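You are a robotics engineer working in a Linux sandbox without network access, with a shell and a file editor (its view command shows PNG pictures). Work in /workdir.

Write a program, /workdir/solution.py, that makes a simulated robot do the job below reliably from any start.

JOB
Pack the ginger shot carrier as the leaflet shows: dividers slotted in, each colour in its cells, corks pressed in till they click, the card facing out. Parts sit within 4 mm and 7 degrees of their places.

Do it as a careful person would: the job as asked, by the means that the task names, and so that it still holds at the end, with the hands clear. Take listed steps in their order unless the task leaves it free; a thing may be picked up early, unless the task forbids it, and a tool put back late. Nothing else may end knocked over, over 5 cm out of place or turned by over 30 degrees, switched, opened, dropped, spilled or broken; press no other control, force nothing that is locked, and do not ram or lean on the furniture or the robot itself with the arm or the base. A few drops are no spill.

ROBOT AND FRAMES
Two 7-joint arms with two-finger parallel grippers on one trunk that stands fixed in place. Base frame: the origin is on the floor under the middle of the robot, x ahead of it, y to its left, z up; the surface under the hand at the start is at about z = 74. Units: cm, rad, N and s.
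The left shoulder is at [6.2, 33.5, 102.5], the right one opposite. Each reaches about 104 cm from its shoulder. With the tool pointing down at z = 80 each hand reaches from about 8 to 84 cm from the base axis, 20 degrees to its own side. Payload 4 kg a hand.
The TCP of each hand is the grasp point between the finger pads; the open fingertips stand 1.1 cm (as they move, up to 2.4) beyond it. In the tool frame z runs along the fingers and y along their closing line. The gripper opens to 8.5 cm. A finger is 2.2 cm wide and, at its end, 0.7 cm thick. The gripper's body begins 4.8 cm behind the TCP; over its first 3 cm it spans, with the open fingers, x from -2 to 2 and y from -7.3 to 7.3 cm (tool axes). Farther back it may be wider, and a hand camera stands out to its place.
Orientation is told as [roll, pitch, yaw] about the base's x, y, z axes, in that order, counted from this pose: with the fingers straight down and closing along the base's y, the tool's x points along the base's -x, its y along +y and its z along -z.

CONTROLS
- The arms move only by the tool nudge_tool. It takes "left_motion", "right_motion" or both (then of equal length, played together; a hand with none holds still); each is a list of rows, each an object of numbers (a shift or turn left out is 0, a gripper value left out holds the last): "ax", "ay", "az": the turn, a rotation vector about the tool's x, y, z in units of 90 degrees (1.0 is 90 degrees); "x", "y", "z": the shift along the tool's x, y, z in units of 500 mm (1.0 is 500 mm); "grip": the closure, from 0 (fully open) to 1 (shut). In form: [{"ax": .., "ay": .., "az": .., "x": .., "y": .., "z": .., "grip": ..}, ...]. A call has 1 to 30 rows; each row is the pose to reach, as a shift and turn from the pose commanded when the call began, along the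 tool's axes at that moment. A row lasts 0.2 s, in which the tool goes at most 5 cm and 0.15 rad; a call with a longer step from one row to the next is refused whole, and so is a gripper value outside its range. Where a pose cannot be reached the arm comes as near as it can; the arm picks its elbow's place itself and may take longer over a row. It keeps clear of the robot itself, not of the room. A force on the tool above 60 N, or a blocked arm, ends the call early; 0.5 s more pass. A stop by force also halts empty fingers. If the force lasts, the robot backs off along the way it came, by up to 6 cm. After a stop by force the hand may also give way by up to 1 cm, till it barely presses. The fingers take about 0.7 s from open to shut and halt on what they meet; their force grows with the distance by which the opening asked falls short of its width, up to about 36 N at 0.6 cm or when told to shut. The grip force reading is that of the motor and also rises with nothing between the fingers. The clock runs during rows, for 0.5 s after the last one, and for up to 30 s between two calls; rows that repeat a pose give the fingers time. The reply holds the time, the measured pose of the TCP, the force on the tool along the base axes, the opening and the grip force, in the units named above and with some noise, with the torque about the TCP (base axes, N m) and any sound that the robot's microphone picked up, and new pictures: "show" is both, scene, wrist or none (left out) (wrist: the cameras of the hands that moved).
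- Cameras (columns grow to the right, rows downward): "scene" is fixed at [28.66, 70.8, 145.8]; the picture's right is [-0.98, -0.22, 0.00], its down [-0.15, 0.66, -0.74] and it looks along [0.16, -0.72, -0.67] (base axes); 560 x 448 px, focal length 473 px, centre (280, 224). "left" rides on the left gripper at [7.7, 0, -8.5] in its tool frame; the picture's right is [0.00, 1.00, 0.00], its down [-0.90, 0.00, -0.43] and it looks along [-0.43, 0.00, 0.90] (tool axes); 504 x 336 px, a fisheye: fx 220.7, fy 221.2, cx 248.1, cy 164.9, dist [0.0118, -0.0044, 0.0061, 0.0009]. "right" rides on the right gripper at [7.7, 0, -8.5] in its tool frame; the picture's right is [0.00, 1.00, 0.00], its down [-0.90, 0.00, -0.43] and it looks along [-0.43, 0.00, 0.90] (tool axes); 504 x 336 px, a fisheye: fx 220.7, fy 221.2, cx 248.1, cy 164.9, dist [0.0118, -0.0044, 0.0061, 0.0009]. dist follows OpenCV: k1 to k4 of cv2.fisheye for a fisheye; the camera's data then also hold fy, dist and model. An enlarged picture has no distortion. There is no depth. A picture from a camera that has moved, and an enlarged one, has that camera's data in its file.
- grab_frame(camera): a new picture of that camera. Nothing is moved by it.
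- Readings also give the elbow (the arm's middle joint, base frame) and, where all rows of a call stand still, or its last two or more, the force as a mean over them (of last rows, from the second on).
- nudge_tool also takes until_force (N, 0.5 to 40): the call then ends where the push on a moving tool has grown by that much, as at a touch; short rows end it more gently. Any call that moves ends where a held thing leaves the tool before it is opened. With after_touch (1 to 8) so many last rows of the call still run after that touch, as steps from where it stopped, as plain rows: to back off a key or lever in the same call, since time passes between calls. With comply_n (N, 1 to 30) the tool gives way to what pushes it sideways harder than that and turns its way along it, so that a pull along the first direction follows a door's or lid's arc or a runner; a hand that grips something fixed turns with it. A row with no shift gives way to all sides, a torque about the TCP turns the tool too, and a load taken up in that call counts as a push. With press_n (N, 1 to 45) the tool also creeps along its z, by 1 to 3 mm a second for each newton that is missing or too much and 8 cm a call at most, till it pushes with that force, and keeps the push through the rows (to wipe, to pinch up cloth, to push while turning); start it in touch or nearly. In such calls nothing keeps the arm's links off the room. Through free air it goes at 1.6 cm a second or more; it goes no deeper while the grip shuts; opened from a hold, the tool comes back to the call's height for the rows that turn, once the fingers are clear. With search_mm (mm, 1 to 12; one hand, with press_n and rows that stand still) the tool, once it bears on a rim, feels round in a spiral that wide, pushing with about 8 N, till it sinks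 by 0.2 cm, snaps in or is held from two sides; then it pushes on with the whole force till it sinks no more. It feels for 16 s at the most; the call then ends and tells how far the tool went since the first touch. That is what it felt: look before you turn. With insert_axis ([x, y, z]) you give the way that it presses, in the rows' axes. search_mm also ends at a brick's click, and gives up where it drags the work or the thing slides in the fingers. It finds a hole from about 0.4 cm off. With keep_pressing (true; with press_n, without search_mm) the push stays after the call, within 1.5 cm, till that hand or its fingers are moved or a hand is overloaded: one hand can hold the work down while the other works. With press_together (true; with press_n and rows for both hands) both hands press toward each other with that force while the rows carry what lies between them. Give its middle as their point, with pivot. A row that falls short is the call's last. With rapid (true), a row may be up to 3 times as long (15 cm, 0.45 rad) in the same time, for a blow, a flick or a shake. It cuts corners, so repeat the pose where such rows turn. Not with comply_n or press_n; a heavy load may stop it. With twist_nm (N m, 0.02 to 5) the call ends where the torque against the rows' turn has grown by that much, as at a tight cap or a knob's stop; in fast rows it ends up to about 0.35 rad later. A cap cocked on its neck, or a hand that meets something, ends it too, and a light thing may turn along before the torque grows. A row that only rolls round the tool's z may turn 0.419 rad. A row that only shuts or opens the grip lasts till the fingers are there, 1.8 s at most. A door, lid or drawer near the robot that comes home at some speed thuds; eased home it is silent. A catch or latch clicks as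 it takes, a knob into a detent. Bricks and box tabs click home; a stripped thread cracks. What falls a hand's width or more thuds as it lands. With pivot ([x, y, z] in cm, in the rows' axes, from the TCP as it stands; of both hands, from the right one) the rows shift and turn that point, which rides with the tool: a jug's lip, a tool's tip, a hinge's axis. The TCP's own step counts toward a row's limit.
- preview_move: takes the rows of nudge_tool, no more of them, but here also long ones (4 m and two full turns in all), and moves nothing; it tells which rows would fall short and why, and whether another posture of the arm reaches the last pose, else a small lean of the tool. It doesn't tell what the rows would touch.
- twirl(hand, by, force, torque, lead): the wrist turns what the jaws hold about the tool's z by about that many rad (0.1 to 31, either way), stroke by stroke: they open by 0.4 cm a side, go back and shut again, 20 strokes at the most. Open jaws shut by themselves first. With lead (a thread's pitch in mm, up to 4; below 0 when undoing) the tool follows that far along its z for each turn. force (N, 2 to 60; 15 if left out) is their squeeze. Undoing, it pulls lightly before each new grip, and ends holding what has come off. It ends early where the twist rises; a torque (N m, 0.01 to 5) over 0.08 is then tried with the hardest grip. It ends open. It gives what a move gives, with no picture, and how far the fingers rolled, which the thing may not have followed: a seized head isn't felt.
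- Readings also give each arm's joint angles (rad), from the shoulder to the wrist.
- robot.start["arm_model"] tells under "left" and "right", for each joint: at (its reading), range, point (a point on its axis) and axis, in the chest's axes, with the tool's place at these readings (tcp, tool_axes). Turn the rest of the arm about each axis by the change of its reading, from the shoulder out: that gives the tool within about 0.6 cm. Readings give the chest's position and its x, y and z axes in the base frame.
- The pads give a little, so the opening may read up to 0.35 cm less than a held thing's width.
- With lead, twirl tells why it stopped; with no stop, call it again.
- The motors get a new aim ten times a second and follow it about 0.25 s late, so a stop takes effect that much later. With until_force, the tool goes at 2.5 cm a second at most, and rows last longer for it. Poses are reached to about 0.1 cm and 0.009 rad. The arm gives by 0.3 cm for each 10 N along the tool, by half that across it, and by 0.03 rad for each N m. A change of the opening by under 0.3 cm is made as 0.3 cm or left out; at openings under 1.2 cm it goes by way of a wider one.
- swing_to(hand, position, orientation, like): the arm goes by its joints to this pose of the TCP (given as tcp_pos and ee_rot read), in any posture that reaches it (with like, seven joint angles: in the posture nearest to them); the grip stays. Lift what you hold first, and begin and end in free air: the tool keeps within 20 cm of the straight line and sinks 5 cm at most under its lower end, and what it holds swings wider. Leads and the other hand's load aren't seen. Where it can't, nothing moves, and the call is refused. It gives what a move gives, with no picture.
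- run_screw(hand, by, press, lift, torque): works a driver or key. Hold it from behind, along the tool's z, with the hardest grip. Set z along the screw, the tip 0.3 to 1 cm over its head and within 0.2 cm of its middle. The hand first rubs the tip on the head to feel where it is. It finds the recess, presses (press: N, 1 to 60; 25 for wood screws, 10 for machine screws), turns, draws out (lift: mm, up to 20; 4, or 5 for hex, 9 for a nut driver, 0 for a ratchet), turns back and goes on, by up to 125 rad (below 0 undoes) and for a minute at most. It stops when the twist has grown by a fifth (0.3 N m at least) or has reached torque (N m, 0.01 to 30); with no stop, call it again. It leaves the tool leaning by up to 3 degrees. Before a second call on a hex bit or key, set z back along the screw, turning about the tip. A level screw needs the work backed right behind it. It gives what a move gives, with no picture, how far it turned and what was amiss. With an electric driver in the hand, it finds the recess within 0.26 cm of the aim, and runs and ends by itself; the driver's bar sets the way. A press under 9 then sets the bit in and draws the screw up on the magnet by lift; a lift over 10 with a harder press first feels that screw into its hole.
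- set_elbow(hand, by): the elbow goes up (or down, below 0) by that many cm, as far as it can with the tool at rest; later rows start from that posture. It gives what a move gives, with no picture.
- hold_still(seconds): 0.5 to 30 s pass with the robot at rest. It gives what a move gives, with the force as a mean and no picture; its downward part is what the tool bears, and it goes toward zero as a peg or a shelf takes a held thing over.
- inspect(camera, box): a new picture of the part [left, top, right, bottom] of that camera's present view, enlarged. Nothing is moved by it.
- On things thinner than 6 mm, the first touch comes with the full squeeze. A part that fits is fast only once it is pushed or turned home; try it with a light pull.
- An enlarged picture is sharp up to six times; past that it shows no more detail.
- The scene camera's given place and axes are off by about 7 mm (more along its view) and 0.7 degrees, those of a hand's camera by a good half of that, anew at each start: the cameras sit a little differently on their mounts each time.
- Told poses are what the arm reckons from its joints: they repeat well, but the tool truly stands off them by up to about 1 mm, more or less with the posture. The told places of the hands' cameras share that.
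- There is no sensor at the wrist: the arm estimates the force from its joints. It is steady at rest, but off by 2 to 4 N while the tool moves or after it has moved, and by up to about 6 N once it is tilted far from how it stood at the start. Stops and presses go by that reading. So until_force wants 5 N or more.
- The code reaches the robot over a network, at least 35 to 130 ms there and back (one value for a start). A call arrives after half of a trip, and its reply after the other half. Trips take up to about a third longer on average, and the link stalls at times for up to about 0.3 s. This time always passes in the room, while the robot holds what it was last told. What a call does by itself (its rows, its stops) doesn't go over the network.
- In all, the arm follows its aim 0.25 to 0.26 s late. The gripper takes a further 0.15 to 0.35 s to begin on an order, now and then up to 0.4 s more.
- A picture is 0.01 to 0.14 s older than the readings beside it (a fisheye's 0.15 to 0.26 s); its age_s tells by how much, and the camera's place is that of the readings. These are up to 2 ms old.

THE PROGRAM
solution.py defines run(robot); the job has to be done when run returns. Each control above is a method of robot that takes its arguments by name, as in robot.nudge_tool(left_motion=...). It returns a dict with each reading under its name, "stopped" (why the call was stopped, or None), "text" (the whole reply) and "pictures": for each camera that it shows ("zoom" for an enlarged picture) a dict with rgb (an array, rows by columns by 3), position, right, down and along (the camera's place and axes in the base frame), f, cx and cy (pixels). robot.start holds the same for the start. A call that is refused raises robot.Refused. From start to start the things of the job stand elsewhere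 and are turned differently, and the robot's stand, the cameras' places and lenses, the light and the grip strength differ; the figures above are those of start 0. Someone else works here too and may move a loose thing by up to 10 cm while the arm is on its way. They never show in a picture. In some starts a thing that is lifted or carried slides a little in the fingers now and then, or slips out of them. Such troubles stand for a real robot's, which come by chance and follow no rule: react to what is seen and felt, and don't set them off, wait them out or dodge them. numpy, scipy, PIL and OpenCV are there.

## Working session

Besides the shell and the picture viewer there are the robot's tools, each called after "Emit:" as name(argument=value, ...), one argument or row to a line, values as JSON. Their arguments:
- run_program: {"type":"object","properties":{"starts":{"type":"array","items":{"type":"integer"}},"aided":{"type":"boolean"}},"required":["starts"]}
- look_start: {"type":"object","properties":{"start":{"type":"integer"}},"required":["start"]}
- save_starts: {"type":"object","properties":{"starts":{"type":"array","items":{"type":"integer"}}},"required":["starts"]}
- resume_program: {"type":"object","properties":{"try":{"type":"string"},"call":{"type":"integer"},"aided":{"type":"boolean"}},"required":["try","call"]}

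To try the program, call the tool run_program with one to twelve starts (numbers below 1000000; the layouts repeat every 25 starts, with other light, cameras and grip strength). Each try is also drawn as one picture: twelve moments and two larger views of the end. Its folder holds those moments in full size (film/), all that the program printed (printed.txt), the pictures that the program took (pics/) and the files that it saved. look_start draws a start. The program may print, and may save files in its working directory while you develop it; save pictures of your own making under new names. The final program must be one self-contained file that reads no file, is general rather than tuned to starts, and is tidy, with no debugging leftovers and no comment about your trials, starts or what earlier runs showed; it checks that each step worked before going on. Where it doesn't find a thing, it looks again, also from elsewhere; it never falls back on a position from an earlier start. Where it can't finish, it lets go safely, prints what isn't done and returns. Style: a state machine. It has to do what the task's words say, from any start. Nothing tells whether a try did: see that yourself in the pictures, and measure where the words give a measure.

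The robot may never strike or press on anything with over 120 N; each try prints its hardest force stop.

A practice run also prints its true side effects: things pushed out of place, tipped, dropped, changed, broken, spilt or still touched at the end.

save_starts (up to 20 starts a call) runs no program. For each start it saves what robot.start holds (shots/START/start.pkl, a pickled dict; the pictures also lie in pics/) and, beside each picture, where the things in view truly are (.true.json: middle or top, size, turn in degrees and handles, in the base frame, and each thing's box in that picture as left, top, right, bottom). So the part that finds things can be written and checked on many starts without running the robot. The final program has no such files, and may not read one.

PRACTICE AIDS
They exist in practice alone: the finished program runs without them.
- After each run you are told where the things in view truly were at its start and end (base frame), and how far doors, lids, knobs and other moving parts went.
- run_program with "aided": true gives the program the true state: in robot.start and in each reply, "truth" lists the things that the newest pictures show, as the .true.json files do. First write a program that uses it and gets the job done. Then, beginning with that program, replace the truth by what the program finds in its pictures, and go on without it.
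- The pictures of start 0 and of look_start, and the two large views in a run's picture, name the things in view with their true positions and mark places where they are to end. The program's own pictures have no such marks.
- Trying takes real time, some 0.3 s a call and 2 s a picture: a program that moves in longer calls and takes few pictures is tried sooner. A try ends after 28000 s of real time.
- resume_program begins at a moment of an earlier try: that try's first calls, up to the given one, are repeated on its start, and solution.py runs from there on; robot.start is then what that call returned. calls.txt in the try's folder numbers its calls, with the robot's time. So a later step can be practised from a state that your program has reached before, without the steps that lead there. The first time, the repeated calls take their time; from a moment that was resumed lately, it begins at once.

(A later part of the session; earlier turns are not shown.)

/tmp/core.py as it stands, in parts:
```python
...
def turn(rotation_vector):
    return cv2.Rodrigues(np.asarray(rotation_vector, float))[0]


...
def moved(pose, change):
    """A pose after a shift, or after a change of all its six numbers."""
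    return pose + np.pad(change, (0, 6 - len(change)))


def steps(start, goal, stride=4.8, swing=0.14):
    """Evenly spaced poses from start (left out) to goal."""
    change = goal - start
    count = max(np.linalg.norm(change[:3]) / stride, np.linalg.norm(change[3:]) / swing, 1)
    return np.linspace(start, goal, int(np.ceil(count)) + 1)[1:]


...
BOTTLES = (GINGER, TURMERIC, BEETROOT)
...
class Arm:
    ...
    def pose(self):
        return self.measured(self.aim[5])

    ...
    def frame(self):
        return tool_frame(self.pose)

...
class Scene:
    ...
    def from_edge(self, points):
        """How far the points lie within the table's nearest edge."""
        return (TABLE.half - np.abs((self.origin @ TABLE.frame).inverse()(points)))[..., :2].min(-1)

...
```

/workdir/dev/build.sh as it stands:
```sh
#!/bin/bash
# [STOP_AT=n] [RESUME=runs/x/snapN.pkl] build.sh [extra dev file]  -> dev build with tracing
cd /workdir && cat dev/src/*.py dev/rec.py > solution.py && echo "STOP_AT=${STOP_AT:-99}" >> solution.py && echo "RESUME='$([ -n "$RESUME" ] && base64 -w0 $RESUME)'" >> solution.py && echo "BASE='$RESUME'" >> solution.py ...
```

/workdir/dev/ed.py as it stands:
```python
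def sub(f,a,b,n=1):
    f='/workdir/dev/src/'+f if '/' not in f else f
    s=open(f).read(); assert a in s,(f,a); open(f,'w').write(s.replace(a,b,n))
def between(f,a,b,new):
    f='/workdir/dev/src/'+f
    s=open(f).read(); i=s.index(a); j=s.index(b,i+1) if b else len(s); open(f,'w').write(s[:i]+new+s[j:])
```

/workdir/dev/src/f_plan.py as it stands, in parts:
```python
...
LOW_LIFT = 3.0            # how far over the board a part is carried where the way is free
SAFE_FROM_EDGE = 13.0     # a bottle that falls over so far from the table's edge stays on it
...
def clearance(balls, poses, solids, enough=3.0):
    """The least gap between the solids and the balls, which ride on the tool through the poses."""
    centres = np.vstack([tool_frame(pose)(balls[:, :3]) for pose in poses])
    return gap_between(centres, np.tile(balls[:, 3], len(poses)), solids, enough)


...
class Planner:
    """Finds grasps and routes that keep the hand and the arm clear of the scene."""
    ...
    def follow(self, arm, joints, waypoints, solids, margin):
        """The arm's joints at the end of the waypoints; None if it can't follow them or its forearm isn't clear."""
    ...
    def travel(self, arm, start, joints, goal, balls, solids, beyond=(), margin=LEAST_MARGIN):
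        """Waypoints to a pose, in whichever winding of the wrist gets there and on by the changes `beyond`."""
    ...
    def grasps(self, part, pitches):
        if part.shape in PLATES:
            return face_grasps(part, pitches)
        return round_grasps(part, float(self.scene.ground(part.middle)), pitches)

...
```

```bash
cd /workdir; cat > /tmp/e.py <<'E'
from ed import *
between('f_plan.py','    def low_way(','    def grasps(','''    def level_ways(self, start, lift, toward, balls, solids):
        """Waypoints up by a lift and on, in several directions round a shift, as far as each is free."""
        lifted = moved(start, lift * Z)
        least = np.clip(clearance(balls, [lifted], solids), 0.4, 1.3) - 0.1
        brink = min(self.scene.from_edge(lifted[:3]), SAFE_FROM_EDGE) - 0.1

        def free(pose):
            return clearance(balls, [pose], solids, 1.3) > least and self.scene.from_edge(pose[:3]) > brink

        for angle in (0, -0.35, 0.35, -0.7, 0.7):
            way = steps(lifted, moved(lifted, np.cos(angle) * turn(angle * Z) @ toward), 1.0)
            yield from ([lifted, end] for end in list(itertools.takewhile(free, way))[-1:])

    def low_way(self, arm, part, balls, goal, beyond):
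        """Waypoints that keep a part just clear of the board, as near to a goal as a straight line is free.

        A bottle at the table's front edge is first drawn inward, barely lifted.
        """
        scene, solids, drawn = self.scene, self.solids(arm, part), []
        level = arm.aim[2] + max(scene.origin.p[2] - part.lowest, -2)      # of the hand, with the part on the board
        lack = SAFE_FROM_EDGE - scene.from_edge(part.middle)
        if part.shape in BOTTLES and lack > 3:
            ways = self.level_ways(arm.aim, level + 1 - arm.aim[2], lack * scene.origin.R[:, 0], balls, solids)
            drawn = max(ways, key=lambda way: scene.from_edge(way[-1][:3]), default=[])
        start = [arm.aim, *drawn][-1]
        ways = self.level_ways(start, level + LOW_LIFT - start[2], (goal - start)[:3] * (1, 1, 0), balls, solids)
        for way in sorted(ways, key=lambda way: np.linalg.norm((goal - way[-1])[:2])):
            joints = self.follow(arm, arm.joints, [arm.aim, *drawn, *way], solids, self.margin)
            if joints is not None and self.travel(arm, way[-1], joints, goal, balls, solids, beyond, self.margin)[0]:
                return drawn + way
        return []

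''')
E
dev/P /tmp/e.py; cat > /tmp/t.py <<'E'
import sys,mock,numpy as np
m=mock.m; lw=m.Planner.low_way
def f(s,arm,part,*a):
    r=lw(s,arm,part,*a); e=s.scene.from_edge(part.middle)
    if part.shape in m.BOTTLES and e<10: print('   ',part.shape.name[:3],f'edge {e:.1f} T{part.frame.tilt:.1f}',[(w-arm.aim)[:3].round(1).tolist() for w in r])
    return r
m.Planner.low_way=f
for n in sys.argv[1:]: mock.dry(int(n))
E
(dev/P /tmp/t.py 23 8 20 11 > /tmp/s1.txt &); dev/P /tmp/t.py 19 15 24 6 21 | cut -c1-150; cut -c1-150 /tmp/s1.txt
```

```text
    gin edge 5.6 T0.0 []
    gin edge 7.4 T0.0 [[0.0, 0.0, 1.0], [5.6, 0.0, 1.0], [5.6, 0.0, 3.0], [10.2, -23.0, 3.0]]
19 t611 short0 swings5 Lsh Lsh Lha Rgi Lgip-0.3 Rtu (rtup0.8) Ltu Rbe Lbe Rco Rcop-0.3 Rco Rco Rco Rco Rca
    bee edge 4.6 T0.0 [[0.0, 0.0, 1.0], [8.4, 0.0, 1.0], [8.4, 0.0, 3.0], [12.4, 16.1, 3.0]]
15 t615 short0 swings2 Lsh Lsh Lha Lgi Rgi Rtu Rtu Lbe Rbep-0.3 Rco Rco Rco Rco (rcop-0.8) (rcop-0.8) Rco (rcop-0.8) (rcop-0.8) Rco Rca
    gin edge 5.7 T0.0 [[0.0, 0.0, 1.0], [7.3, 0.0, 1.0], [7.3, 0.0, 3.0], [11.6, -12.7, 3.0]]
    tur edge 5.8 T0.0 [[0.0, 0.0, 1.0], [7.2, 0.0, 1.0], [7.2, 0.0, 3.0], [17.9, 18.5, 3.0]]
    bee edge 9.2 T0.0 [[0.0, 0.0, 1.0], [3.8, 0.0, 1.0], [3.8, 0.0, 3.0], [4.0, -4.8, 3.0]]
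24 t587 short0 swings2 Lsh Lsh Lha Rgi Lgi Rtu Rtup-0.3 Rbe Rbe Rcop0.3 Rco Rco Rco Rco Rco Rca
    gin edge 9.4 T0.0 []
    tur edge 7.0 T1.6 []
    tur edge 7.0 T0.0 [[0.0, 0.0, 1.0], [6.0, 0.0, 1.0], [6.0, 0.0, 3.0], [11.3, -2.5, 3.0]]
    bee edge 5.6 T0.0 []
6 t648 short0 swings4 Lsh Lsh Lha Lgi Lgi Rtu (rtu) (rtup0.6) Ltu Lbe Lbe Rco Rco Rco Rco (rcop-0.5) Rco (rcop-0.8) (rcop-0.6) Rco Rca
    gin edge 5.8 T0.0 [[0.0, 0.0, 1.0], [7.2, 0.0, 1.0], [7.2, 0.0, 3.0], [16.1, 9.2, 3.0]]
    gin edge 4.5 T0.0 [[0.0, 0.0, 1.0], [8.5, 0.0, 1.0], [8.5, 0.0, 3.0], [9.9, -5.8, 3.0]]
    tur edge 5.5 T0.0 [[0.0, 0.0, 1.0], [6.6, -2.4, 1.0], [6.6, -2.4, 3.0], [7.6, -2.4, 3.0]]
    tur edge 6.9 T0.0 [[0.0, 0.0, 1.0], [6.1, 0.0, 1.0], [6.1, 0.0, 3.0], [6.0, 3.0, 3.0]]
21 t576 short0 swings2 Lsh Lsh Lha Rgi Lgi Ltu Rtu Lbe Rbe Rco Rco Rco Rco Rco (rcop0.3) Rco Rca
    gin edge 5.4 T0.0 [[0.0, 0.0, 1.0], [6.7, 2.4, 1.0], [6.7, 2.4, 3.0], [9.6, 19.0, 3.0]]
    tur edge 4.2 T0.0 []
23 t550 short0 swings2 Lsh Lsh Lha Lgi Rgip-0.3 Ltu Rtu Rbe Rbe Rco Rco Rco Rco Rco (rcop-0.1) Rco Rca
    gin edge 6.9 T0.0 []
    tur edge 7.0 T1.6 [[0.0, 0.0, 1.0], [3.5, 3.0, 1.0], [3.5, 3.0, 3.0], [5.7, 5.1, 3.0]]
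    bee edge 4.8 T0.0 [[0.0, 0.0, 1.0], [8.2, 0.0, 1.0], [8.2, 0.0, 3.0], [11.8, 13.0, 3.0]]
8 t610 short0 swings4 Lsh Lsh Lha Lgi Lgi Ltu (rtu) (ltup0.8) Ltu Rbe Rbep-0.3 Rco Rco Rco Rco Rco (rcop-0.3) Rco Rca
    gin edge 8.0 T0.0 [[0.0, 0.0, 1.0], [5.0, 0.0, 1.0], [5.0, 0.0, 3.0], [4.6, -15.9, 3.0]]
    tur edge 4.9 T0.0 [[0.0, 0.0, 1.0], [8.1, 0.0, 1.0], [8.1, 0.0, 3.0], [17.0, 14.2, 3.0]]
    bee edge 7.0 T0.0 [[0.0, 0.0, 1.0], [6.0, 0.0, 1.0], [6.0, 0.0, 3.0], [5.9, -4.0, 3.0]]
20 t584 short0 swings3 Lsh Lsh Lha Lgi Lgip-0.3 Rtu Rtup-0.3 Lbe (rbep0.8) Lbe Rco Rco Rco Rco Rco Rco Rca
    gin edge 6.3 T0.0 []
    gin edge 6.1 T0.0 [[0.0, 0.0, 1.0], [6.9, 0.0, 1.0], [6.9, 0.0, 3.0], [8.6, -6.6, 3.0]]
    tur edge 7.2 T0.0 [[0.0, 0.0, 1.0], [5.8, 0.0, 1.0], [5.8, 0.0, 3.0], [6.0, 0.9, 3.0]]
    tur edge 8.1 T0.0 [[0.0, 0.0, 1.0], [4.9, 0.0, 1.0], [4.9, 0.0, 3.0], [10.4, 6.8, 3.0]]
    bee edge 9.2 T0.0 [[0.0, 0.0, 1.0], [3.8, 0.0, 1.0], [3.8, 0.0, 3.0], [7.9, 15.0, 3.0]]
11 t561 short0 swings2 Lsh Lsh Lha Lgi Lgip-0.3 Rtu Rtu Lbe Rbep-0.3 Rco Rco Rco Rco Rco (rcop-0.3) Rco Rca
```

```bash
cd /workdir; cat > /tmp/e.py <<'E'
from ed import *
sub('f_plan.py','''            yield from ([lifted, end] for end in list(itertools.takewhile(free, way))[-1:])
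''','''            yield [lifted, *list(itertools.takewhile(free, way))[-1:]]
''')
sub('f_plan.py','scene.from_edge(way[-1][:3]), default=[])','scene.from_edge(way[-1][:3]))')
E
dev/P /tmp/e.py; (dev/P /tmp/t.py 23 8 11 > /tmp/s1.txt &); dev/P /tmp/t.py 19 6 | cut -c1-110;  sleep 8; cut -c1-110 /tmp/s1.txt
```

```text
    gin edge 5.6 T0.0 [[0.0, 0.0, 1.0], [7.4, 0.0, 1.0], [7.4, 0.0, 3.0]]
    gin edge 7.4 T0.0 [[0.0, 0.0, 1.0], [5.6, 0.0, 1.0], [5.6, 0.0, 3.0], [10.2, -23.0, 3.0]]
19 t613 short0 swings5 Lsh Lsh Lha Rgi Lgip-0.3 Rtu (rtup0.8) Ltu Rbe Lbe Rco Rcop-0.3 Rco Rco Rco Rco Rca
    gin edge 9.4 T0.0 [[0.0, 0.0, 1.0], [3.6, 0.0, 1.0], [3.6, 0.0, 3.0]]
    tur edge 7.0 T1.6 [[0.0, 0.0, 1.0], [5.3, 1.9, 1.0], [5.3, 1.9, 3.0]]
    tur edge 7.0 T0.0 [[0.0, 0.0, 1.0], [6.0, 0.0, 1.0], [6.0, 0.0, 3.0], [11.3, -2.5, 3.0]]
    bee edge 5.6 T0.0 [[0.0, 0.0, 1.0], [6.5, -2.4, 1.0], [6.5, -2.4, 3.0]]
6 t652 short0 swings4 Lsh Lsh Lha Lgi Lgi Rtu (rtu) (rtup0.6) Ltu Lbe Lbe Rco Rco Rco Rco (rcop-0.5) Rco (rcop
    gin edge 5.4 T0.0 [[0.0, 0.0, 1.0], [6.7, 2.4, 1.0], [6.7, 2.4, 3.0], [9.6, 19.0, 3.0]]
    tur edge 4.2 T0.0 [[0.0, 0.0, 1.0], [8.8, 0.0, 1.0], [8.8, 0.0, 3.0]]
23 t552 short0 swings2 Lsh Lsh Lha Lgi Rgip-0.3 Ltu Rtu Rbe Rbe Rco Rco Rco Rco Rco (rcop-0.1) Rco Rca
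    gin edge 6.9 T0.0 [[0.0, 0.0, 1.0], [6.1, 0.0, 1.0], [6.1, 0.0, 3.0]]
    tur edge 7.0 T1.6 [[0.0, 0.0, 1.0], [3.5, 3.0, 1.0], [3.5, 3.0, 3.0], [5.7, 5.1, 3.0]]
    bee edge 4.8 T0.0 [[0.0, 0.0, 1.0], [8.2, 0.0, 1.0], [8.2, 0.0, 3.0], [11.8, 13.0, 3.0]]
8 t612 short0 swings4 Lsh Lsh Lha Lgi Lgi Ltu (rtu) (ltup0.8) Ltu Rbe Rbep-0.3 Rco Rco Rco Rco Rco (rcop-0.3) 
    gin edge 6.3 T0.0 [[0.0, 0.0, 1.0], [6.7, 0.0, 1.0], [6.7, 0.0, 3.0]]
    gin edge 6.1 T0.0 [[0.0, 0.0, 1.0], [6.9, 0.0, 1.0], [6.9, 0.0, 3.0], [8.6, -6.6, 3.0]]
    tur edge 7.2 T0.0 [[0.0, 0.0, 1.0], [5.8, 0.0, 1.0], [5.8, 0.0, 3.0], [6.0, 0.9, 3.0]]
    tur edge 8.1 T0.0 [[0.0, 0.0, 1.0], [4.9, 0.0, 1.0], [4.9, 0.0, 3.0], [10.4, 6.8, 3.0]]
    bee edge 9.2 T0.0 [[0.0, 0.0, 1.0], [3.8, 0.0, 1.0], [3.8, 0.0, 3.0], [7.9, 15.0, 3.0]]
11 t562 short0 swings2 Lsh Lsh Lha Lgi Lgip-0.3 Rtu Rtu Lbe Rbep-0.3 Rco Rco Rco Rco Rco (rcop-0.3) Rco Rca
```

```bash
cd /workdir; dev/build.sh
```

```text
2141 solution.py
```

Emit:
run_program(
  starts=[323,308,320,311,319,315,324,306,321,307],
  aided=true,
)

```text
start 323: the program ran to its end; ended at 791 s after 486 calls; force stops 0; side effects: none; picture: runs/040_start323/film.png
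truly, at the start (base frame, cm): short divider middle [53.0, 39.0, 78.1], turned -90.0 degrees; short divider middle [53.0, 25.0, 78.1], turned -90.0 degrees; handle divider middle [62.0, 32.0, 81.2], turned -90.0 degrees; ginger shot bottle middle [31.4, -30.8, 79.6], turned 162.0 degrees; ginger shot bottle middle [37.2, 29.5, 79.6], turned 22.0 degrees; turmeric shot bottle middle [38.1, -33.7, 79.6], turned -18.0 degrees; turmeric shot bottle middle [30.2, 11.9, 79.6], turned 88.0 degrees; beetroot shot bottle middle [36.6, 3.3, 79.6], turned 7.0 degrees; beetroot shot bottle middle [51.1, -33.2, 79.6], turned -42.0 degrees; label card middle [62.5, 6.0, 77.6], turned -90.0 degrees; cork stopper middle [37.9, -8.4, 76.3], turned -161.0 degrees; cork stopper middle [65.6, -26.7, 76.4], turned 134.0 degrees; cork stopper middle [47.6, -15.4, 76.3], turned -123.0 degrees; cork stopper middle [34.1, -23.6, 76.3], turned 99.0 degrees; cork stopper middle [54.3, -22.2, 76.3], turned 109.0 degrees; cork stopper middle [73.0, -34.0, 75.3], turned -91.0 degrees
truly, at the end (base frame, cm): short divider middle [48.1, 8.6, 78.7], turned 180.0 degrees; short divider middle [48.1, 3.5, 78.7], turned 0.0 degrees; handle divider middle [48.1, 6.1, 81.8], turned -90.0 degrees; ginger shot bottle middle [45.7, 11.2, 80.2], turned -108.0 degrees; ginger shot bottle middle [50.6, 11.3, 80.2], turned -158.0 degrees; turmeric shot bottle middle [45.5, 6.1, 80.2], turned 72.0 degrees; turmeric shot bottle middle [50.7, 6.3, 80.2], turned 178.0 degrees; beetroot shot bottle middle [50.7, 1.1, 80.2], turned -173.0 degrees; beetroot shot bottle middle [45.6, 1.0, 80.2], turned 138.0 degrees; label card middle [42.2, 6.1, 79.6], turned -90.0 degrees; cork stopper middle [50.6, 11.3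, 84.9], turned 21.0 degrees; cork stopper middle [50.7, 1.1, 84.9], turned -42.0 degrees; cork stopper middle [45.7, 11.2, 84.9], turned 56.0 degrees; cork stopper middle [45.5, 6.1, 84.9], turned -79.0 degrees; cork stopper middle [50.7, 6.3, 84.9], turned -73.0 degrees; cork stopper middle [45.6, 1.0, 84.9], turned 161.0 degrees
The carrier is packed.

start 308: the program ran to its end; ended at 843 s after 526 calls; force stops 0; side effects: none; picture: runs/040_start308/film.png
truly, at the start (base frame, cm): short divider middle [48.0, 34.0, 78.1], turned -90.0 degrees; short divider middle [48.0, 20.0, 78.1], turned -90.0 degrees; handle divider middle [57.0, 27.0, 81.2], turned -90.0 degrees; ginger shot bottle middle [27.9, 5.4, 79.6], turned -120.0 degrees; ginger shot bottle middle [53.0, 38.5, 79.6], turned -106.0 degrees; turmeric shot bottle middle [68.4, -27.3, 75.9], turned -89.0 degrees; turmeric shot bottle middle [31.3, -5.8, 79.6], turned -43.0 degrees; beetroot shot bottle middle [33.1, -13.6, 79.6], turned 162.0 degrees; beetroot shot bottle middle [25.8, -23.6, 79.6], turned 114.0 degrees; label card middle [57.5, 1.0, 77.6], turned -90.0 degrees; cork stopper middle [46.7, -25.5, 76.3], turned 59.0 degrees; cork stopper middle [52.2, -39.5, 76.3], turned 154.0 degrees; cork stopper middle [25.3, -9.9, 76.3], turned 25.0 degrees; cork stopper middle [52.8, -29.3, 76.3], turned -32.0 degrees; cork stopper middle [38.0, -37.5, 76.3], turned 54.0 degrees; cork stopper middle [61.5, -43.0, 75.2], turned -151.0 degrees
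truly, at the end (base frame, cm): short divider middle [43.1, 3.6, 78.7], turned 180.0 degrees; short divider middle [43.1, -1.4, 78.7], turned 0.0 degrees; handle divider middle [43.1, 1.1, 81.8], turned -90.0 degrees; ginger shot bottle middle [45.7, 6.3, 80.2], turned 60.0 degrees; ginger shot bottle middle [40.6, 6.1, 80.2], turned 72.0 degrees; turmeric shot bottle middle [40.7, 1.1, 80.2], turned -76.0 degrees; turmeric shot bottle middle [45.7, 1.1, 80.2], turned 136.0 degrees; beetroot shot bottle middle [45.7, -3.9, 80.2], turned 72.0 degrees; beetroot shot bottle middle [40.6, -4.0, 80.2], turned -71.0 degrees; label card middle [37.2, 1.2, 79.6], turned -90.0 degrees; cork stopper middle [40.6, 6.1, 84.9], turned -122.0 degrees; cork stopper middle [45.7, -3.9, 84.9], turned -41.0 degrees; cork stopper middle [45.7, 6.3, 84.9], turned -155.0 degrees; cork stopper middle [45.7, 1.1, 84.9], turned 152.0 degrees; cork stopper middle [40.7, 1.1, 84.9], turned -127.0 degrees; cork stopper middle [40.6, -4.0, 84.9], turned -49.0 degrees
The cork slipped out of the fingers.
The carrier is packed.

start 320: the program ran to its end; ended at 801 s after 505 calls; force stops 0; side effects: none; picture: runs/040_start320/film.png
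truly, at the start (base frame, cm): short divider middle [48.0, 34.0, 78.1], turned -90.0 degrees; short divider middle [48.0, 20.0, 78.1], turned -90.0 degrees; handle divider middle [57.0, 27.0, 81.2], turned -90.0 degrees; ginger shot bottle middle [31.5, 4.4, 79.6], turned 24.0 degrees; ginger shot bottle middle [29.0, 22.1, 79.6], turned 124.0 degrees; turmeric shot bottle middle [38.0, -24.4, 79.6], turned -97.0 degrees; turmeric shot bottle middle [25.9, -24.6, 79.6], turned 105.0 degrees; beetroot shot bottle middle [52.1, 40.0, 79.6], turned 111.0 degrees; beetroot shot bottle middle [68.4, -32.6, 75.9], turned 92.0 degrees; label card middle [57.5, 1.0, 77.6], turned -90.0 degrees; cork stopper middle [51.8, -22.3, 76.3], turned -103.0 degrees; cork stopper middle [46.2, -19.3, 76.3], turned 175.0 degrees; cork stopper middle [33.3, -13.5, 76.3], turned -4.0 degrees; cork stopper middle [44.9, -33.2, 76.3], turned 13.0 degrees; cork stopper middle [35.2, -31.4, 76.3], turned 64.0 degrees; cork stopper middle [54.1, -41.3, 75.3], turned 7.0 degrees
truly, at the end (base frame, cm): short divider middle [43.1, 3.7, 78.7], turned -180.0 degrees; short divider middle [43.1, -1.5, 78.7], turned 0.0 degrees; handle divider middle [43.0, 1.1, 81.8], turned -90.0 degrees; ginger shot bottle middle [45.7, 6.2, 80.2], turned -156.0 degrees; ginger shot bottle middle [40.6, 6.2, 80.2], turned -57.0 degrees; turmeric shot bottle middle [45.7, 1.1, 80.2], turned 173.0 degrees; turmeric shot bottle middle [40.7, 1.0, 80.2], turned -75.0 degrees; beetroot shot bottle middle [45.6, -3.9, 80.2], turned -159.0 degrees; beetroot shot bottle middle [40.5, -4.1, 80.2], turned 90.0 degrees; label card middle [37.2, 1.0, 79.6], turned -90.0 degrees; cork stopper middle [40.6, 6.2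, 84.9], turned 77.0 degrees; cork stopper middle [45.7, 6.2, 84.9], turned 86.0 degrees; cork stopper middle [45.7, 1.1, 84.9], turned 156.0 degrees; cork stopper middle [45.6, -3.9, 84.9], turned -167.0 degrees; cork stopper middle [40.7, 1.0, 84.9], turned -115.0 degrees; cork stopper middle [40.5, -4.1, 84.9], turned -82.0 degrees
The carrier is packed.

start 311: the program ran to its end; ended at 759 s after 486 calls; force stops 0; side effects: none; picture: runs/040_start311/film.png
truly, at the start (base frame, cm): short divider middle [48.0, 34.0, 78.1], turned -90.0 degrees; short divider middle [48.0, 20.0, 78.1], turned -90.0 degrees; handle divider middle [57.0, 27.0, 81.2], turned -90.0 degrees; ginger shot bottle middle [27.3, 7.0, 79.6], turned -109.0 degrees; ginger shot bottle middle [27.1, 27.8, 79.6], turned -119.0 degrees; turmeric shot bottle middle [28.2, -8.6, 79.6], turned 111.0 degrees; turmeric shot bottle middle [29.1, -17.7, 79.6], turned 118.0 degrees; beetroot shot bottle middle [40.5, 21.4, 79.6], turned 115.0 degrees; beetroot shot bottle middle [30.2, -26.1, 79.6], turned 55.0 degrees; label card middle [57.5, 1.0, 77.6], turned -90.0 degrees; cork stopper middle [50.9, -41.4, 75.3], turned 20.0 degrees; cork stopper middle [41.0, -23.1, 76.3], turned -107.0 degrees; cork stopper middle [42.6, -34.9, 76.3], turned 43.0 degrees; cork stopper middle [49.9, -35.9, 76.3], turned -98.0 degrees; cork stopper middle [63.5, -33.6, 75.2], turned -79.0 degrees; cork stopper middle [51.6, -22.3, 76.3], turned 74.0 degrees
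truly, at the end (base frame, cm): short divider middle [43.1, 3.7, 78.7], turned -180.0 degrees; short divider middle [43.1, -1.5, 78.7], turned 180.0 degrees; handle divider middle [43.1, 1.1, 81.8], turned -90.0 degrees; ginger shot bottle middle [45.7, 6.3, 80.2], turned 71.0 degrees; ginger shot bottle middle [40.7, 6.2, 80.2], turned 61.0 degrees; turmeric shot bottle middle [45.5, 1.3, 80.2], turned 28.0 degrees; turmeric shot bottle middle [40.6, 1.2, 80.2], turned -62.0 degrees; beetroot shot bottle middle [45.7, -4.0, 80.2], turned -155.0 degrees; beetroot shot bottle middle [40.6, -3.8, 80.2], turned 145.0 degrees; label card middle [37.1, 1.1, 79.6], turned -90.0 degrees; cork stopper middle [45.7, -4.0, 84.9], turned 110.0 degrees; cork stopper middle [45.7, 6.3, 84.9], turned 74.0 degrees; cork stopper middle [45.5, 1.3, 84.9], turned -154.0 degrees; cork stopper middle [40.6, 1.2, 84.9], turned 67.0 degrees; cork stopper middle [40.6, -3.8, 84.9], turned 82.0 degrees; cork stopper middle [40.7, 6.2, 84.9], turned -105.0 degrees
The short divider slipped out of the fingers.
The carrier is packed.

start 319: the program ran to its end; ended at 889 s after 535 calls; force stops 0; side effects: none; picture: runs/040_start319/film.png
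truly, at the start (base frame, cm): short divider middle [48.0, 24.0, 78.1], turned -90.0 degrees; short divider middle [48.0, 10.0, 78.1], turned -90.0 degrees; handle divider middle [57.0, 17.0, 81.2], turned -90.0 degrees; ginger shot bottle middle [26.6, -5.1, 79.6], turned 146.0 degrees; ginger shot bottle middle [28.4, 26.3, 79.6], turned -62.0 degrees; turmeric shot bottle middle [51.0, -55.6, 75.9], turned -1.0 degrees; turmeric shot bottle middle [41.2, -33.0, 79.6], turned 112.0 degrees; beetroot shot bottle middle [43.7, 26.7, 79.6], turned -176.0 degrees; beetroot shot bottle middle [32.9, -23.9, 79.6], turned 20.0 degrees; label card middle [57.5, -9.0, 77.6], turned -90.0 degrees; cork stopper middle [50.5, -33.0, 76.3], turned 14.0 degrees; cork stopper middle [28.6, -29.9, 76.3], turned 125.0 degrees; cork stopper middle [61.1, -48.9, 76.3], turned -91.0 degrees; cork stopper middle [34.1, -40.6, 76.3], turned -65.0 degrees; cork stopper middle [40.5, -41.0, 76.3], turned 118.0 degrees; cork stopper middle [45.7, -49.2, 76.3], turned 119.0 degrees
truly, at the end (base frame, cm): short divider middle [43.2, -6.4, 78.7], turned -180.0 degrees; short divider middle [43.2, -11.5, 78.7], turned 0.0 degrees; handle divider middle [43.1, -9.0, 81.8], turned -90.0 degrees; ginger shot bottle middle [45.7, -3.7, 80.2], turned -34.0 degrees; ginger shot bottle middle [40.7, -3.8, 80.2], turned -149.0 degrees; turmeric shot bottle middle [40.7, -8.9, 80.2], turned -57.0 degrees; turmeric shot bottle middle [45.7, -8.8, 80.2], turned 22.0 degrees; beetroot shot bottle middle [40.7, -14.0, 80.2], turned 99.0 degrees; beetroot shot bottle middle [45.6, -14.0, 80.2], turned -73.0 degrees; label card middle [37.2, -8.9, 79.6], turned -90.0 degrees; cork stopper middle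 [45.7, -3.7, 84.9], turned -77.0 degrees; cork stopper middle [40.7, -3.8, 84.9], turned -54.0 degrees; cork stopper middle [40.7, -14.0, 84.9], turned 103.0 degrees; cork stopper middle [40.7, -8.9, 84.9], turned 115.0 degrees; cork stopper middle [45.7, -8.8, 84.9], turned -62.0 degrees; cork stopper middle [45.6, -14.0, 84.9], turned -75.0 degrees
The beetroot bottle slipped out of the fingers.
The carrier is packed.

start 315: the program ran to its end; ended at 866 s after 524 calls; force stops 0; side effects: none; picture: runs/040_start315/film.png
truly, at the start (base frame, cm): short divider middle [48.0, 34.0, 78.1], turned -90.0 degrees; short divider middle [48.0, 20.0, 78.1], turned -90.0 degrees; handle divider middle [57.0, 27.0, 81.2], turned -90.0 degrees; ginger shot bottle middle [47.6, -23.4, 79.6], turned -137.0 degrees; ginger shot bottle middle [41.1, 18.5, 79.6], turned -100.0 degrees; turmeric shot bottle middle [34.3, -34.7, 79.6], turned -71.0 degrees; turmeric shot bottle middle [33.9, -26.6, 79.6], turned -145.0 degrees; beetroot shot bottle middle [36.6, 32.5, 79.6], turned 146.0 degrees; beetroot shot bottle middle [25.6, -27.3, 79.6], turned -153.0 degrees; label card middle [57.5, 1.0, 77.6], turned -90.0 degrees; cork stopper middle [29.4, -10.7, 76.3], turned 66.0 degrees; cork stopper middle [52.0, -36.0, 76.3], turned -136.0 degrees; cork stopper middle [31.4, -2.1, 76.3], turned -35.0 degrees; cork stopper middle [69.0, -28.6, 75.3], turned -170.0 degrees; cork stopper middle [42.1, -45.3, 75.3], turned 164.0 degrees; cork stopper middle [61.9, -35.1, 76.3], turned 63.0 degrees
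truly, at the end (base frame, cm): short divider middle [43.1, 3.6, 78.7], turned 180.0 degrees; short divider middle [43.1, -1.5, 78.7], turned 0.0 degrees; handle divider middle [43.1, 1.1, 81.8], turned -90.0 degrees; ginger shot bottle middle [40.7, 6.2, 80.2], turned -46.0 degrees; ginger shot bottle middle [45.6, 6.2, 80.2], turned 80.0 degrees; turmeric shot bottle middle [40.6, 1.0, 80.2], turned 109.0 degrees; turmeric shot bottle middle [45.6, 1.1, 80.2], turned 50.0 degrees; beetroot shot bottle middle [45.6, -3.9, 80.2], turned -124.0 degrees; beetroot shot bottle middle [40.6, -4.0, 80.2], turned -34.0 degrees; label card middle [37.2, 1.0, 79.6], turned -90.0 degrees; cork stopper middle [40.7, 6.2, 84.9], turned -113.0 degrees; cork stopper middle [45.6, 1.1, 84.9], turned 45.0 degrees; cork stopper middle [45.6, 6.2, 84.9], turned 146.0 degrees; cork stopper middle [45.6, -3.9, 84.9], turned -133.0 degrees; cork stopper middle [40.6, -4.0, 84.9], turned -172.0 degrees; cork stopper middle [40.6, 1.0, 84.9], turned -116.0 degrees
The carrier is packed.

start 324: the program ran to its end; ended at 790 s after 482 calls; force stops 0; side effects: none; picture: runs/040_start324/film.png
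truly, at the start (base frame, cm): short divider middle [48.0, 24.0, 78.1], turned -90.0 degrees; short divider middle [48.0, 10.0, 78.1], turned -90.0 degrees; handle divider middle [57.0, 17.0, 81.2], turned -90.0 degrees; ginger shot bottle middle [32.1, -10.2, 79.6], turned -159.0 degrees; ginger shot bottle middle [26.7, 15.1, 79.6], turned -46.0 degrees; turmeric shot bottle middle [26.8, -39.5, 79.6], turned 123.0 degrees; turmeric shot bottle middle [35.1, -38.9, 79.6], turned -82.0 degrees; beetroot shot bottle middle [30.2, 1.9, 79.6], turned 46.0 degrees; beetroot shot bottle middle [34.1, -21.3, 79.6], turned -83.0 degrees; label card middle [57.5, -9.0, 77.6], turned -90.0 degrees; cork stopper middle [47.6, -33.6, 76.3], turned 166.0 degrees; cork stopper middle [33.2, -47.7, 76.3], turned -109.0 degrees; cork stopper middle [62.8, -51.3, 75.3], turned -53.0 degrees; cork stopper middle [63.1, -37.8, 75.3], turned 114.0 degrees; cork stopper middle [28.8, -24.8, 76.3], turned 16.0 degrees; cork stopper middle [45.3, -47.9, 76.3], turned 100.0 degrees
truly, at the end (base frame, cm): short divider middle [43.0, -6.4, 78.7], turned 180.0 degrees; short divider middle [43.0, -11.5, 78.7], turned 0.0 degrees; handle divider middle [43.1, -9.0, 81.8], turned -90.0 degrees; ginger shot bottle middle [45.6, -3.8, 80.2], turned 6.0 degrees; ginger shot bottle middle [40.5, -3.8, 80.2], turned -135.0 degrees; turmeric shot bottle middle [40.5, -8.9, 80.2], turned -57.0 degrees; turmeric shot bottle middle [45.5, -8.9, 80.2], turned -172.0 degrees; beetroot shot bottle middle [40.7, -14.1, 80.2], turned -134.0 degrees; beetroot shot bottle middle [45.6, -14.1, 80.2], turned 97.0 degrees; label card middle [37.1, -8.9, 79.6], turned -90.0 degrees; cork stopper middle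 [40.5, -3.8, 84.9], turned -12.0 degrees; cork stopper middle [45.6, -14.1, 84.9], turned 72.0 degrees; cork stopper middle [40.7, -14.1, 84.9], turned 173.0 degrees; cork stopper middle [45.5, -8.9, 84.9], turned -80.0 degrees; cork stopper middle [45.6, -3.8, 84.9], turned -164.0 degrees; cork stopper middle [40.5, -8.9, 84.9], turned -79.0 degrees
The carrier is packed.

start 306: the program ran to its end; ended at 920 s after 581 calls; force stops 0; side effects: none; picture: runs/040_start306/film.png
truly, at the start (base frame, cm): short divider middle [48.0, 34.0, 78.1], turned -90.0 degrees; short divider middle [48.0, 20.0, 78.1], turned -90.0 degrees; handle divider middle [57.0, 27.0, 81.2], turned -90.0 degrees; ginger shot bottle middle [30.4, 6.6, 79.6], turned 15.0 degrees; ginger shot bottle middle [52.9, 20.3, 79.6], turned -166.0 degrees; turmeric shot bottle middle [42.0, -25.4, 79.6], turned 59.0 degrees; turmeric shot bottle middle [40.2, -45.8, 75.9], turned 177.0 degrees; beetroot shot bottle middle [36.8, 39.4, 79.6], turned 103.0 degrees; beetroot shot bottle middle [26.6, -0.8, 79.6], turned -81.0 degrees; label card middle [57.5, 1.0, 77.6], turned -90.0 degrees; cork stopper middle [50.3, -32.5, 76.3], turned -1.0 degrees; cork stopper middle [37.0, -44.7, 75.3], turned -49.0 degrees; cork stopper middle [31.9, -14.3, 76.3], turned -22.0 degrees; cork stopper middle [36.7, -18.9, 76.3], turned -176.0 degrees; cork stopper middle [34.1, -24.6, 76.3], turned -108.0 degrees; cork stopper middle [69.9, -29.8, 75.3], turned 51.0 degrees
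truly, at the end (base frame, cm): short divider middle [43.1, 3.6, 78.7], turned -180.0 degrees; short divider middle [43.1, -1.5, 78.7], turned 0.0 degrees; handle divider middle [43.0, 1.0, 81.8], turned -90.0 degrees; ginger shot bottle middle [45.6, 6.2, 80.2], turned -165.0 degrees; ginger shot bottle middle [40.5, 6.3, 80.2], turned 14.0 degrees; turmeric shot bottle middle [45.7, 1.2, 80.2], turned -34.0 degrees; turmeric shot bottle middle [40.6, 1.1, 80.2], turned -79.0 degrees; beetroot shot bottle middle [40.5, -4.0, 80.2], turned -76.0 degrees; beetroot shot bottle middle [45.7, -4.0, 80.2], turned 104.0 degrees; label card middle [37.1, 1.0, 79.6], turned -90.0 degrees; cork stopper middle [40.6, 1.1, 84.9], turned -180.0 degrees; cork stopper middle [40.5, -4.0, 84.9], turned 51.0 degrees; cork stopper middle [45.6, 6.2, 84.9], turned -110.0 degrees; cork stopper middle [40.5, 6.3, 84.9], turned 2.0 degrees; cork stopper middle [45.7, 1.2, 84.9], turned 74.0 degrees; cork stopper middle [45.7, -4.0, 84.9], turned 178.0 degrees
The cork slipped out of the fingers.
The carrier is packed.

start 321: the program ran to its end; ended at 798 s after 507 calls; force stops 0; side effects: none; picture: runs/040_start321/film.png
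truly, at the start (base frame, cm): short divider middle [58.0, 29.0, 78.1], turned -90.0 degrees; short divider middle [58.0, 15.0, 78.1], turned -90.0 degrees; handle divider middle [67.0, 22.0, 81.2], turned -90.0 degrees; ginger shot bottle middle [36.8, -24.7, 79.6], turned 61.0 degrees; ginger shot bottle middle [35.5, 28.1, 79.6], turned -151.0 degrees; turmeric shot bottle middle [37.9, -12.1, 79.6], turned -177.0 degrees; turmeric shot bottle middle [36.5, -1.2, 79.6], turned -83.0 degrees; beetroot shot bottle middle [50.5, 21.6, 79.6], turned 17.0 degrees; beetroot shot bottle middle [58.2, -31.6, 79.6], turned 92.0 degrees; label card middle [67.5, -4.0, 77.6], turned -90.0 degrees; cork stopper middle [42.9, -29.7, 76.3], turned 156.0 degrees; cork stopper middle [73.4, -37.2, 75.2], turned 151.0 degrees; cork stopper middle [59.6, -39.5, 76.3], turned -55.0 degrees; cork stopper middle [50.5, -33.9, 76.3], turned -177.0 degrees; cork stopper middle [57.2, -24.9, 76.3], turned -106.0 degrees; cork stopper middle [42.6, -43.9, 76.3], turned -137.0 degrees
truly, at the end (base frame, cm): short divider middle [53.1, -1.3, 78.7], turned 0.0 degrees; short divider middle [53.0, -6.4, 78.7], turned -180.0 degrees; handle divider middle [53.0, -3.8, 81.8], turned -90.0 degrees; ginger shot bottle middle [55.6, 1.2, 80.2], turned -29.0 degrees; ginger shot bottle middle [50.5, 1.3, 80.2], turned 115.0 degrees; turmeric shot bottle middle [50.6, -3.9, 80.2], turned -87.0 degrees; turmeric shot bottle middle [55.6, -3.9, 80.2], turned 96.0 degrees; beetroot shot bottle middle [55.5, -8.9, 80.2], turned 107.0 degrees; beetroot shot bottle middle [50.7, -9.0, 80.2], turned -178.0 degrees; label card middle [47.1, -4.0, 79.6], turned -90.0 degrees; cork stopper middle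 [50.5, 1.3, 84.9], turned -25.0 degrees; cork stopper middle [50.7, -9.0, 84.9], turned -18.0 degrees; cork stopper middle [50.6, -3.9, 84.9], turned 126.0 degrees; cork stopper middle [55.6, -3.9, 84.9], turned 0.0 degrees; cork stopper middle [55.6, 1.2, 84.9], turned 75.0 degrees; cork stopper middle [55.5, -8.9, 84.9], turned 28.0 degrees
The carrier is packed.

start 307: the program ran to its end; ended at 974 s after 577 calls; force stops 0; side effects: none; picture: runs/040_start307/film.png
truly, at the start (base frame, cm): short divider middle [53.0, 39.0, 78.1], turned -90.0 degrees; short divider middle [53.0, 25.0, 78.1], turned -90.0 degrees; handle divider middle [62.0, 32.0, 81.2], turned -90.0 degrees; ginger shot bottle middle [36.5, 5.7, 79.6], turned 170.0 degrees; ginger shot bottle middle [32.9, 34.3, 79.6], turned 51.0 degrees; turmeric shot bottle middle [44.5, -24.2, 79.6], turned 21.0 degrees; turmeric shot bottle middle [50.0, -17.9, 79.6], turned -101.0 degrees; beetroot shot bottle middle [46.1, 29.8, 79.6], turned 72.0 degrees; beetroot shot bottle middle [54.0, -25.9, 79.6], turned -165.0 degrees; label card middle [62.5, 6.0, 77.6], turned -90.0 degrees; cork stopper middle [30.5, -9.3, 76.3], turned -22.0 degrees; cork stopper middle [68.7, -13.0, 75.4], turned -91.0 degrees; cork stopper middle [38.9, -10.8, 76.3], turned 72.0 degrees; cork stopper middle [72.7, -22.9, 75.3], turned 120.0 degrees; cork stopper middle [43.6, -30.8, 76.3], turned -44.0 degrees; cork stopper middle [45.4, -36.7, 75.4], turned 172.0 degrees
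truly, at the end (base frame, cm): short divider middle [48.1, 8.7, 78.7], turned 0.0 degrees; short divider middle [48.1, 3.6, 78.7], turned -180.0 degrees; handle divider middle [48.1, 6.1, 81.8], turned -90.0 degrees; ginger shot bottle middle [50.7, 11.2, 80.2], turned -10.0 degrees; ginger shot bottle middle [45.5, 11.2, 80.2], turned -38.0 degrees; turmeric shot bottle middle [45.6, 6.2, 80.2], turned -159.0 degrees; turmeric shot bottle middle [50.6, 6.1, 80.2], turned 169.0 degrees; beetroot shot bottle middle [50.5, 1.1, 80.2], turned 162.0 degrees; beetroot shot bottle middle [45.6, 1.0, 80.2], turned -74.0 degrees; label card middle [42.1, 6.0, 79.6], turned -90.0 degrees; cork stopper middle [45.5, 11.2, 84.9], turned 157.0 degrees; cork stopper middle [50.5, 1.1, 84.9], turned 93.0 degrees; cork stopper middle [50.7, 11.2, 84.9], turned -106.0 degrees; cork stopper middle [45.6, 6.2, 84.9], turned -124.0 degrees; cork stopper middle [50.6, 6.1, 84.9], turned 135.0 degrees; cork stopper middle [45.6, 1.0, 84.9], turned -149.0 degrees
The carrier is packed.
```

```bash
cd /workdir; cat dev/src/*.py > solution.py; wc -l solution.py; awk 'length>120' solution.py | head; python3 -W error -c "import solution; print('ok')"; rm -rf __pycache__; grep -n -i -E "truth|debug|trace|open\(|\.save|imwrite|start [0-9]|trial|TODO" solution.py | head -20; ls
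```

```text
2023 solution.py
ok
dev
pics
runs
shots
solution.py
start0
view
```

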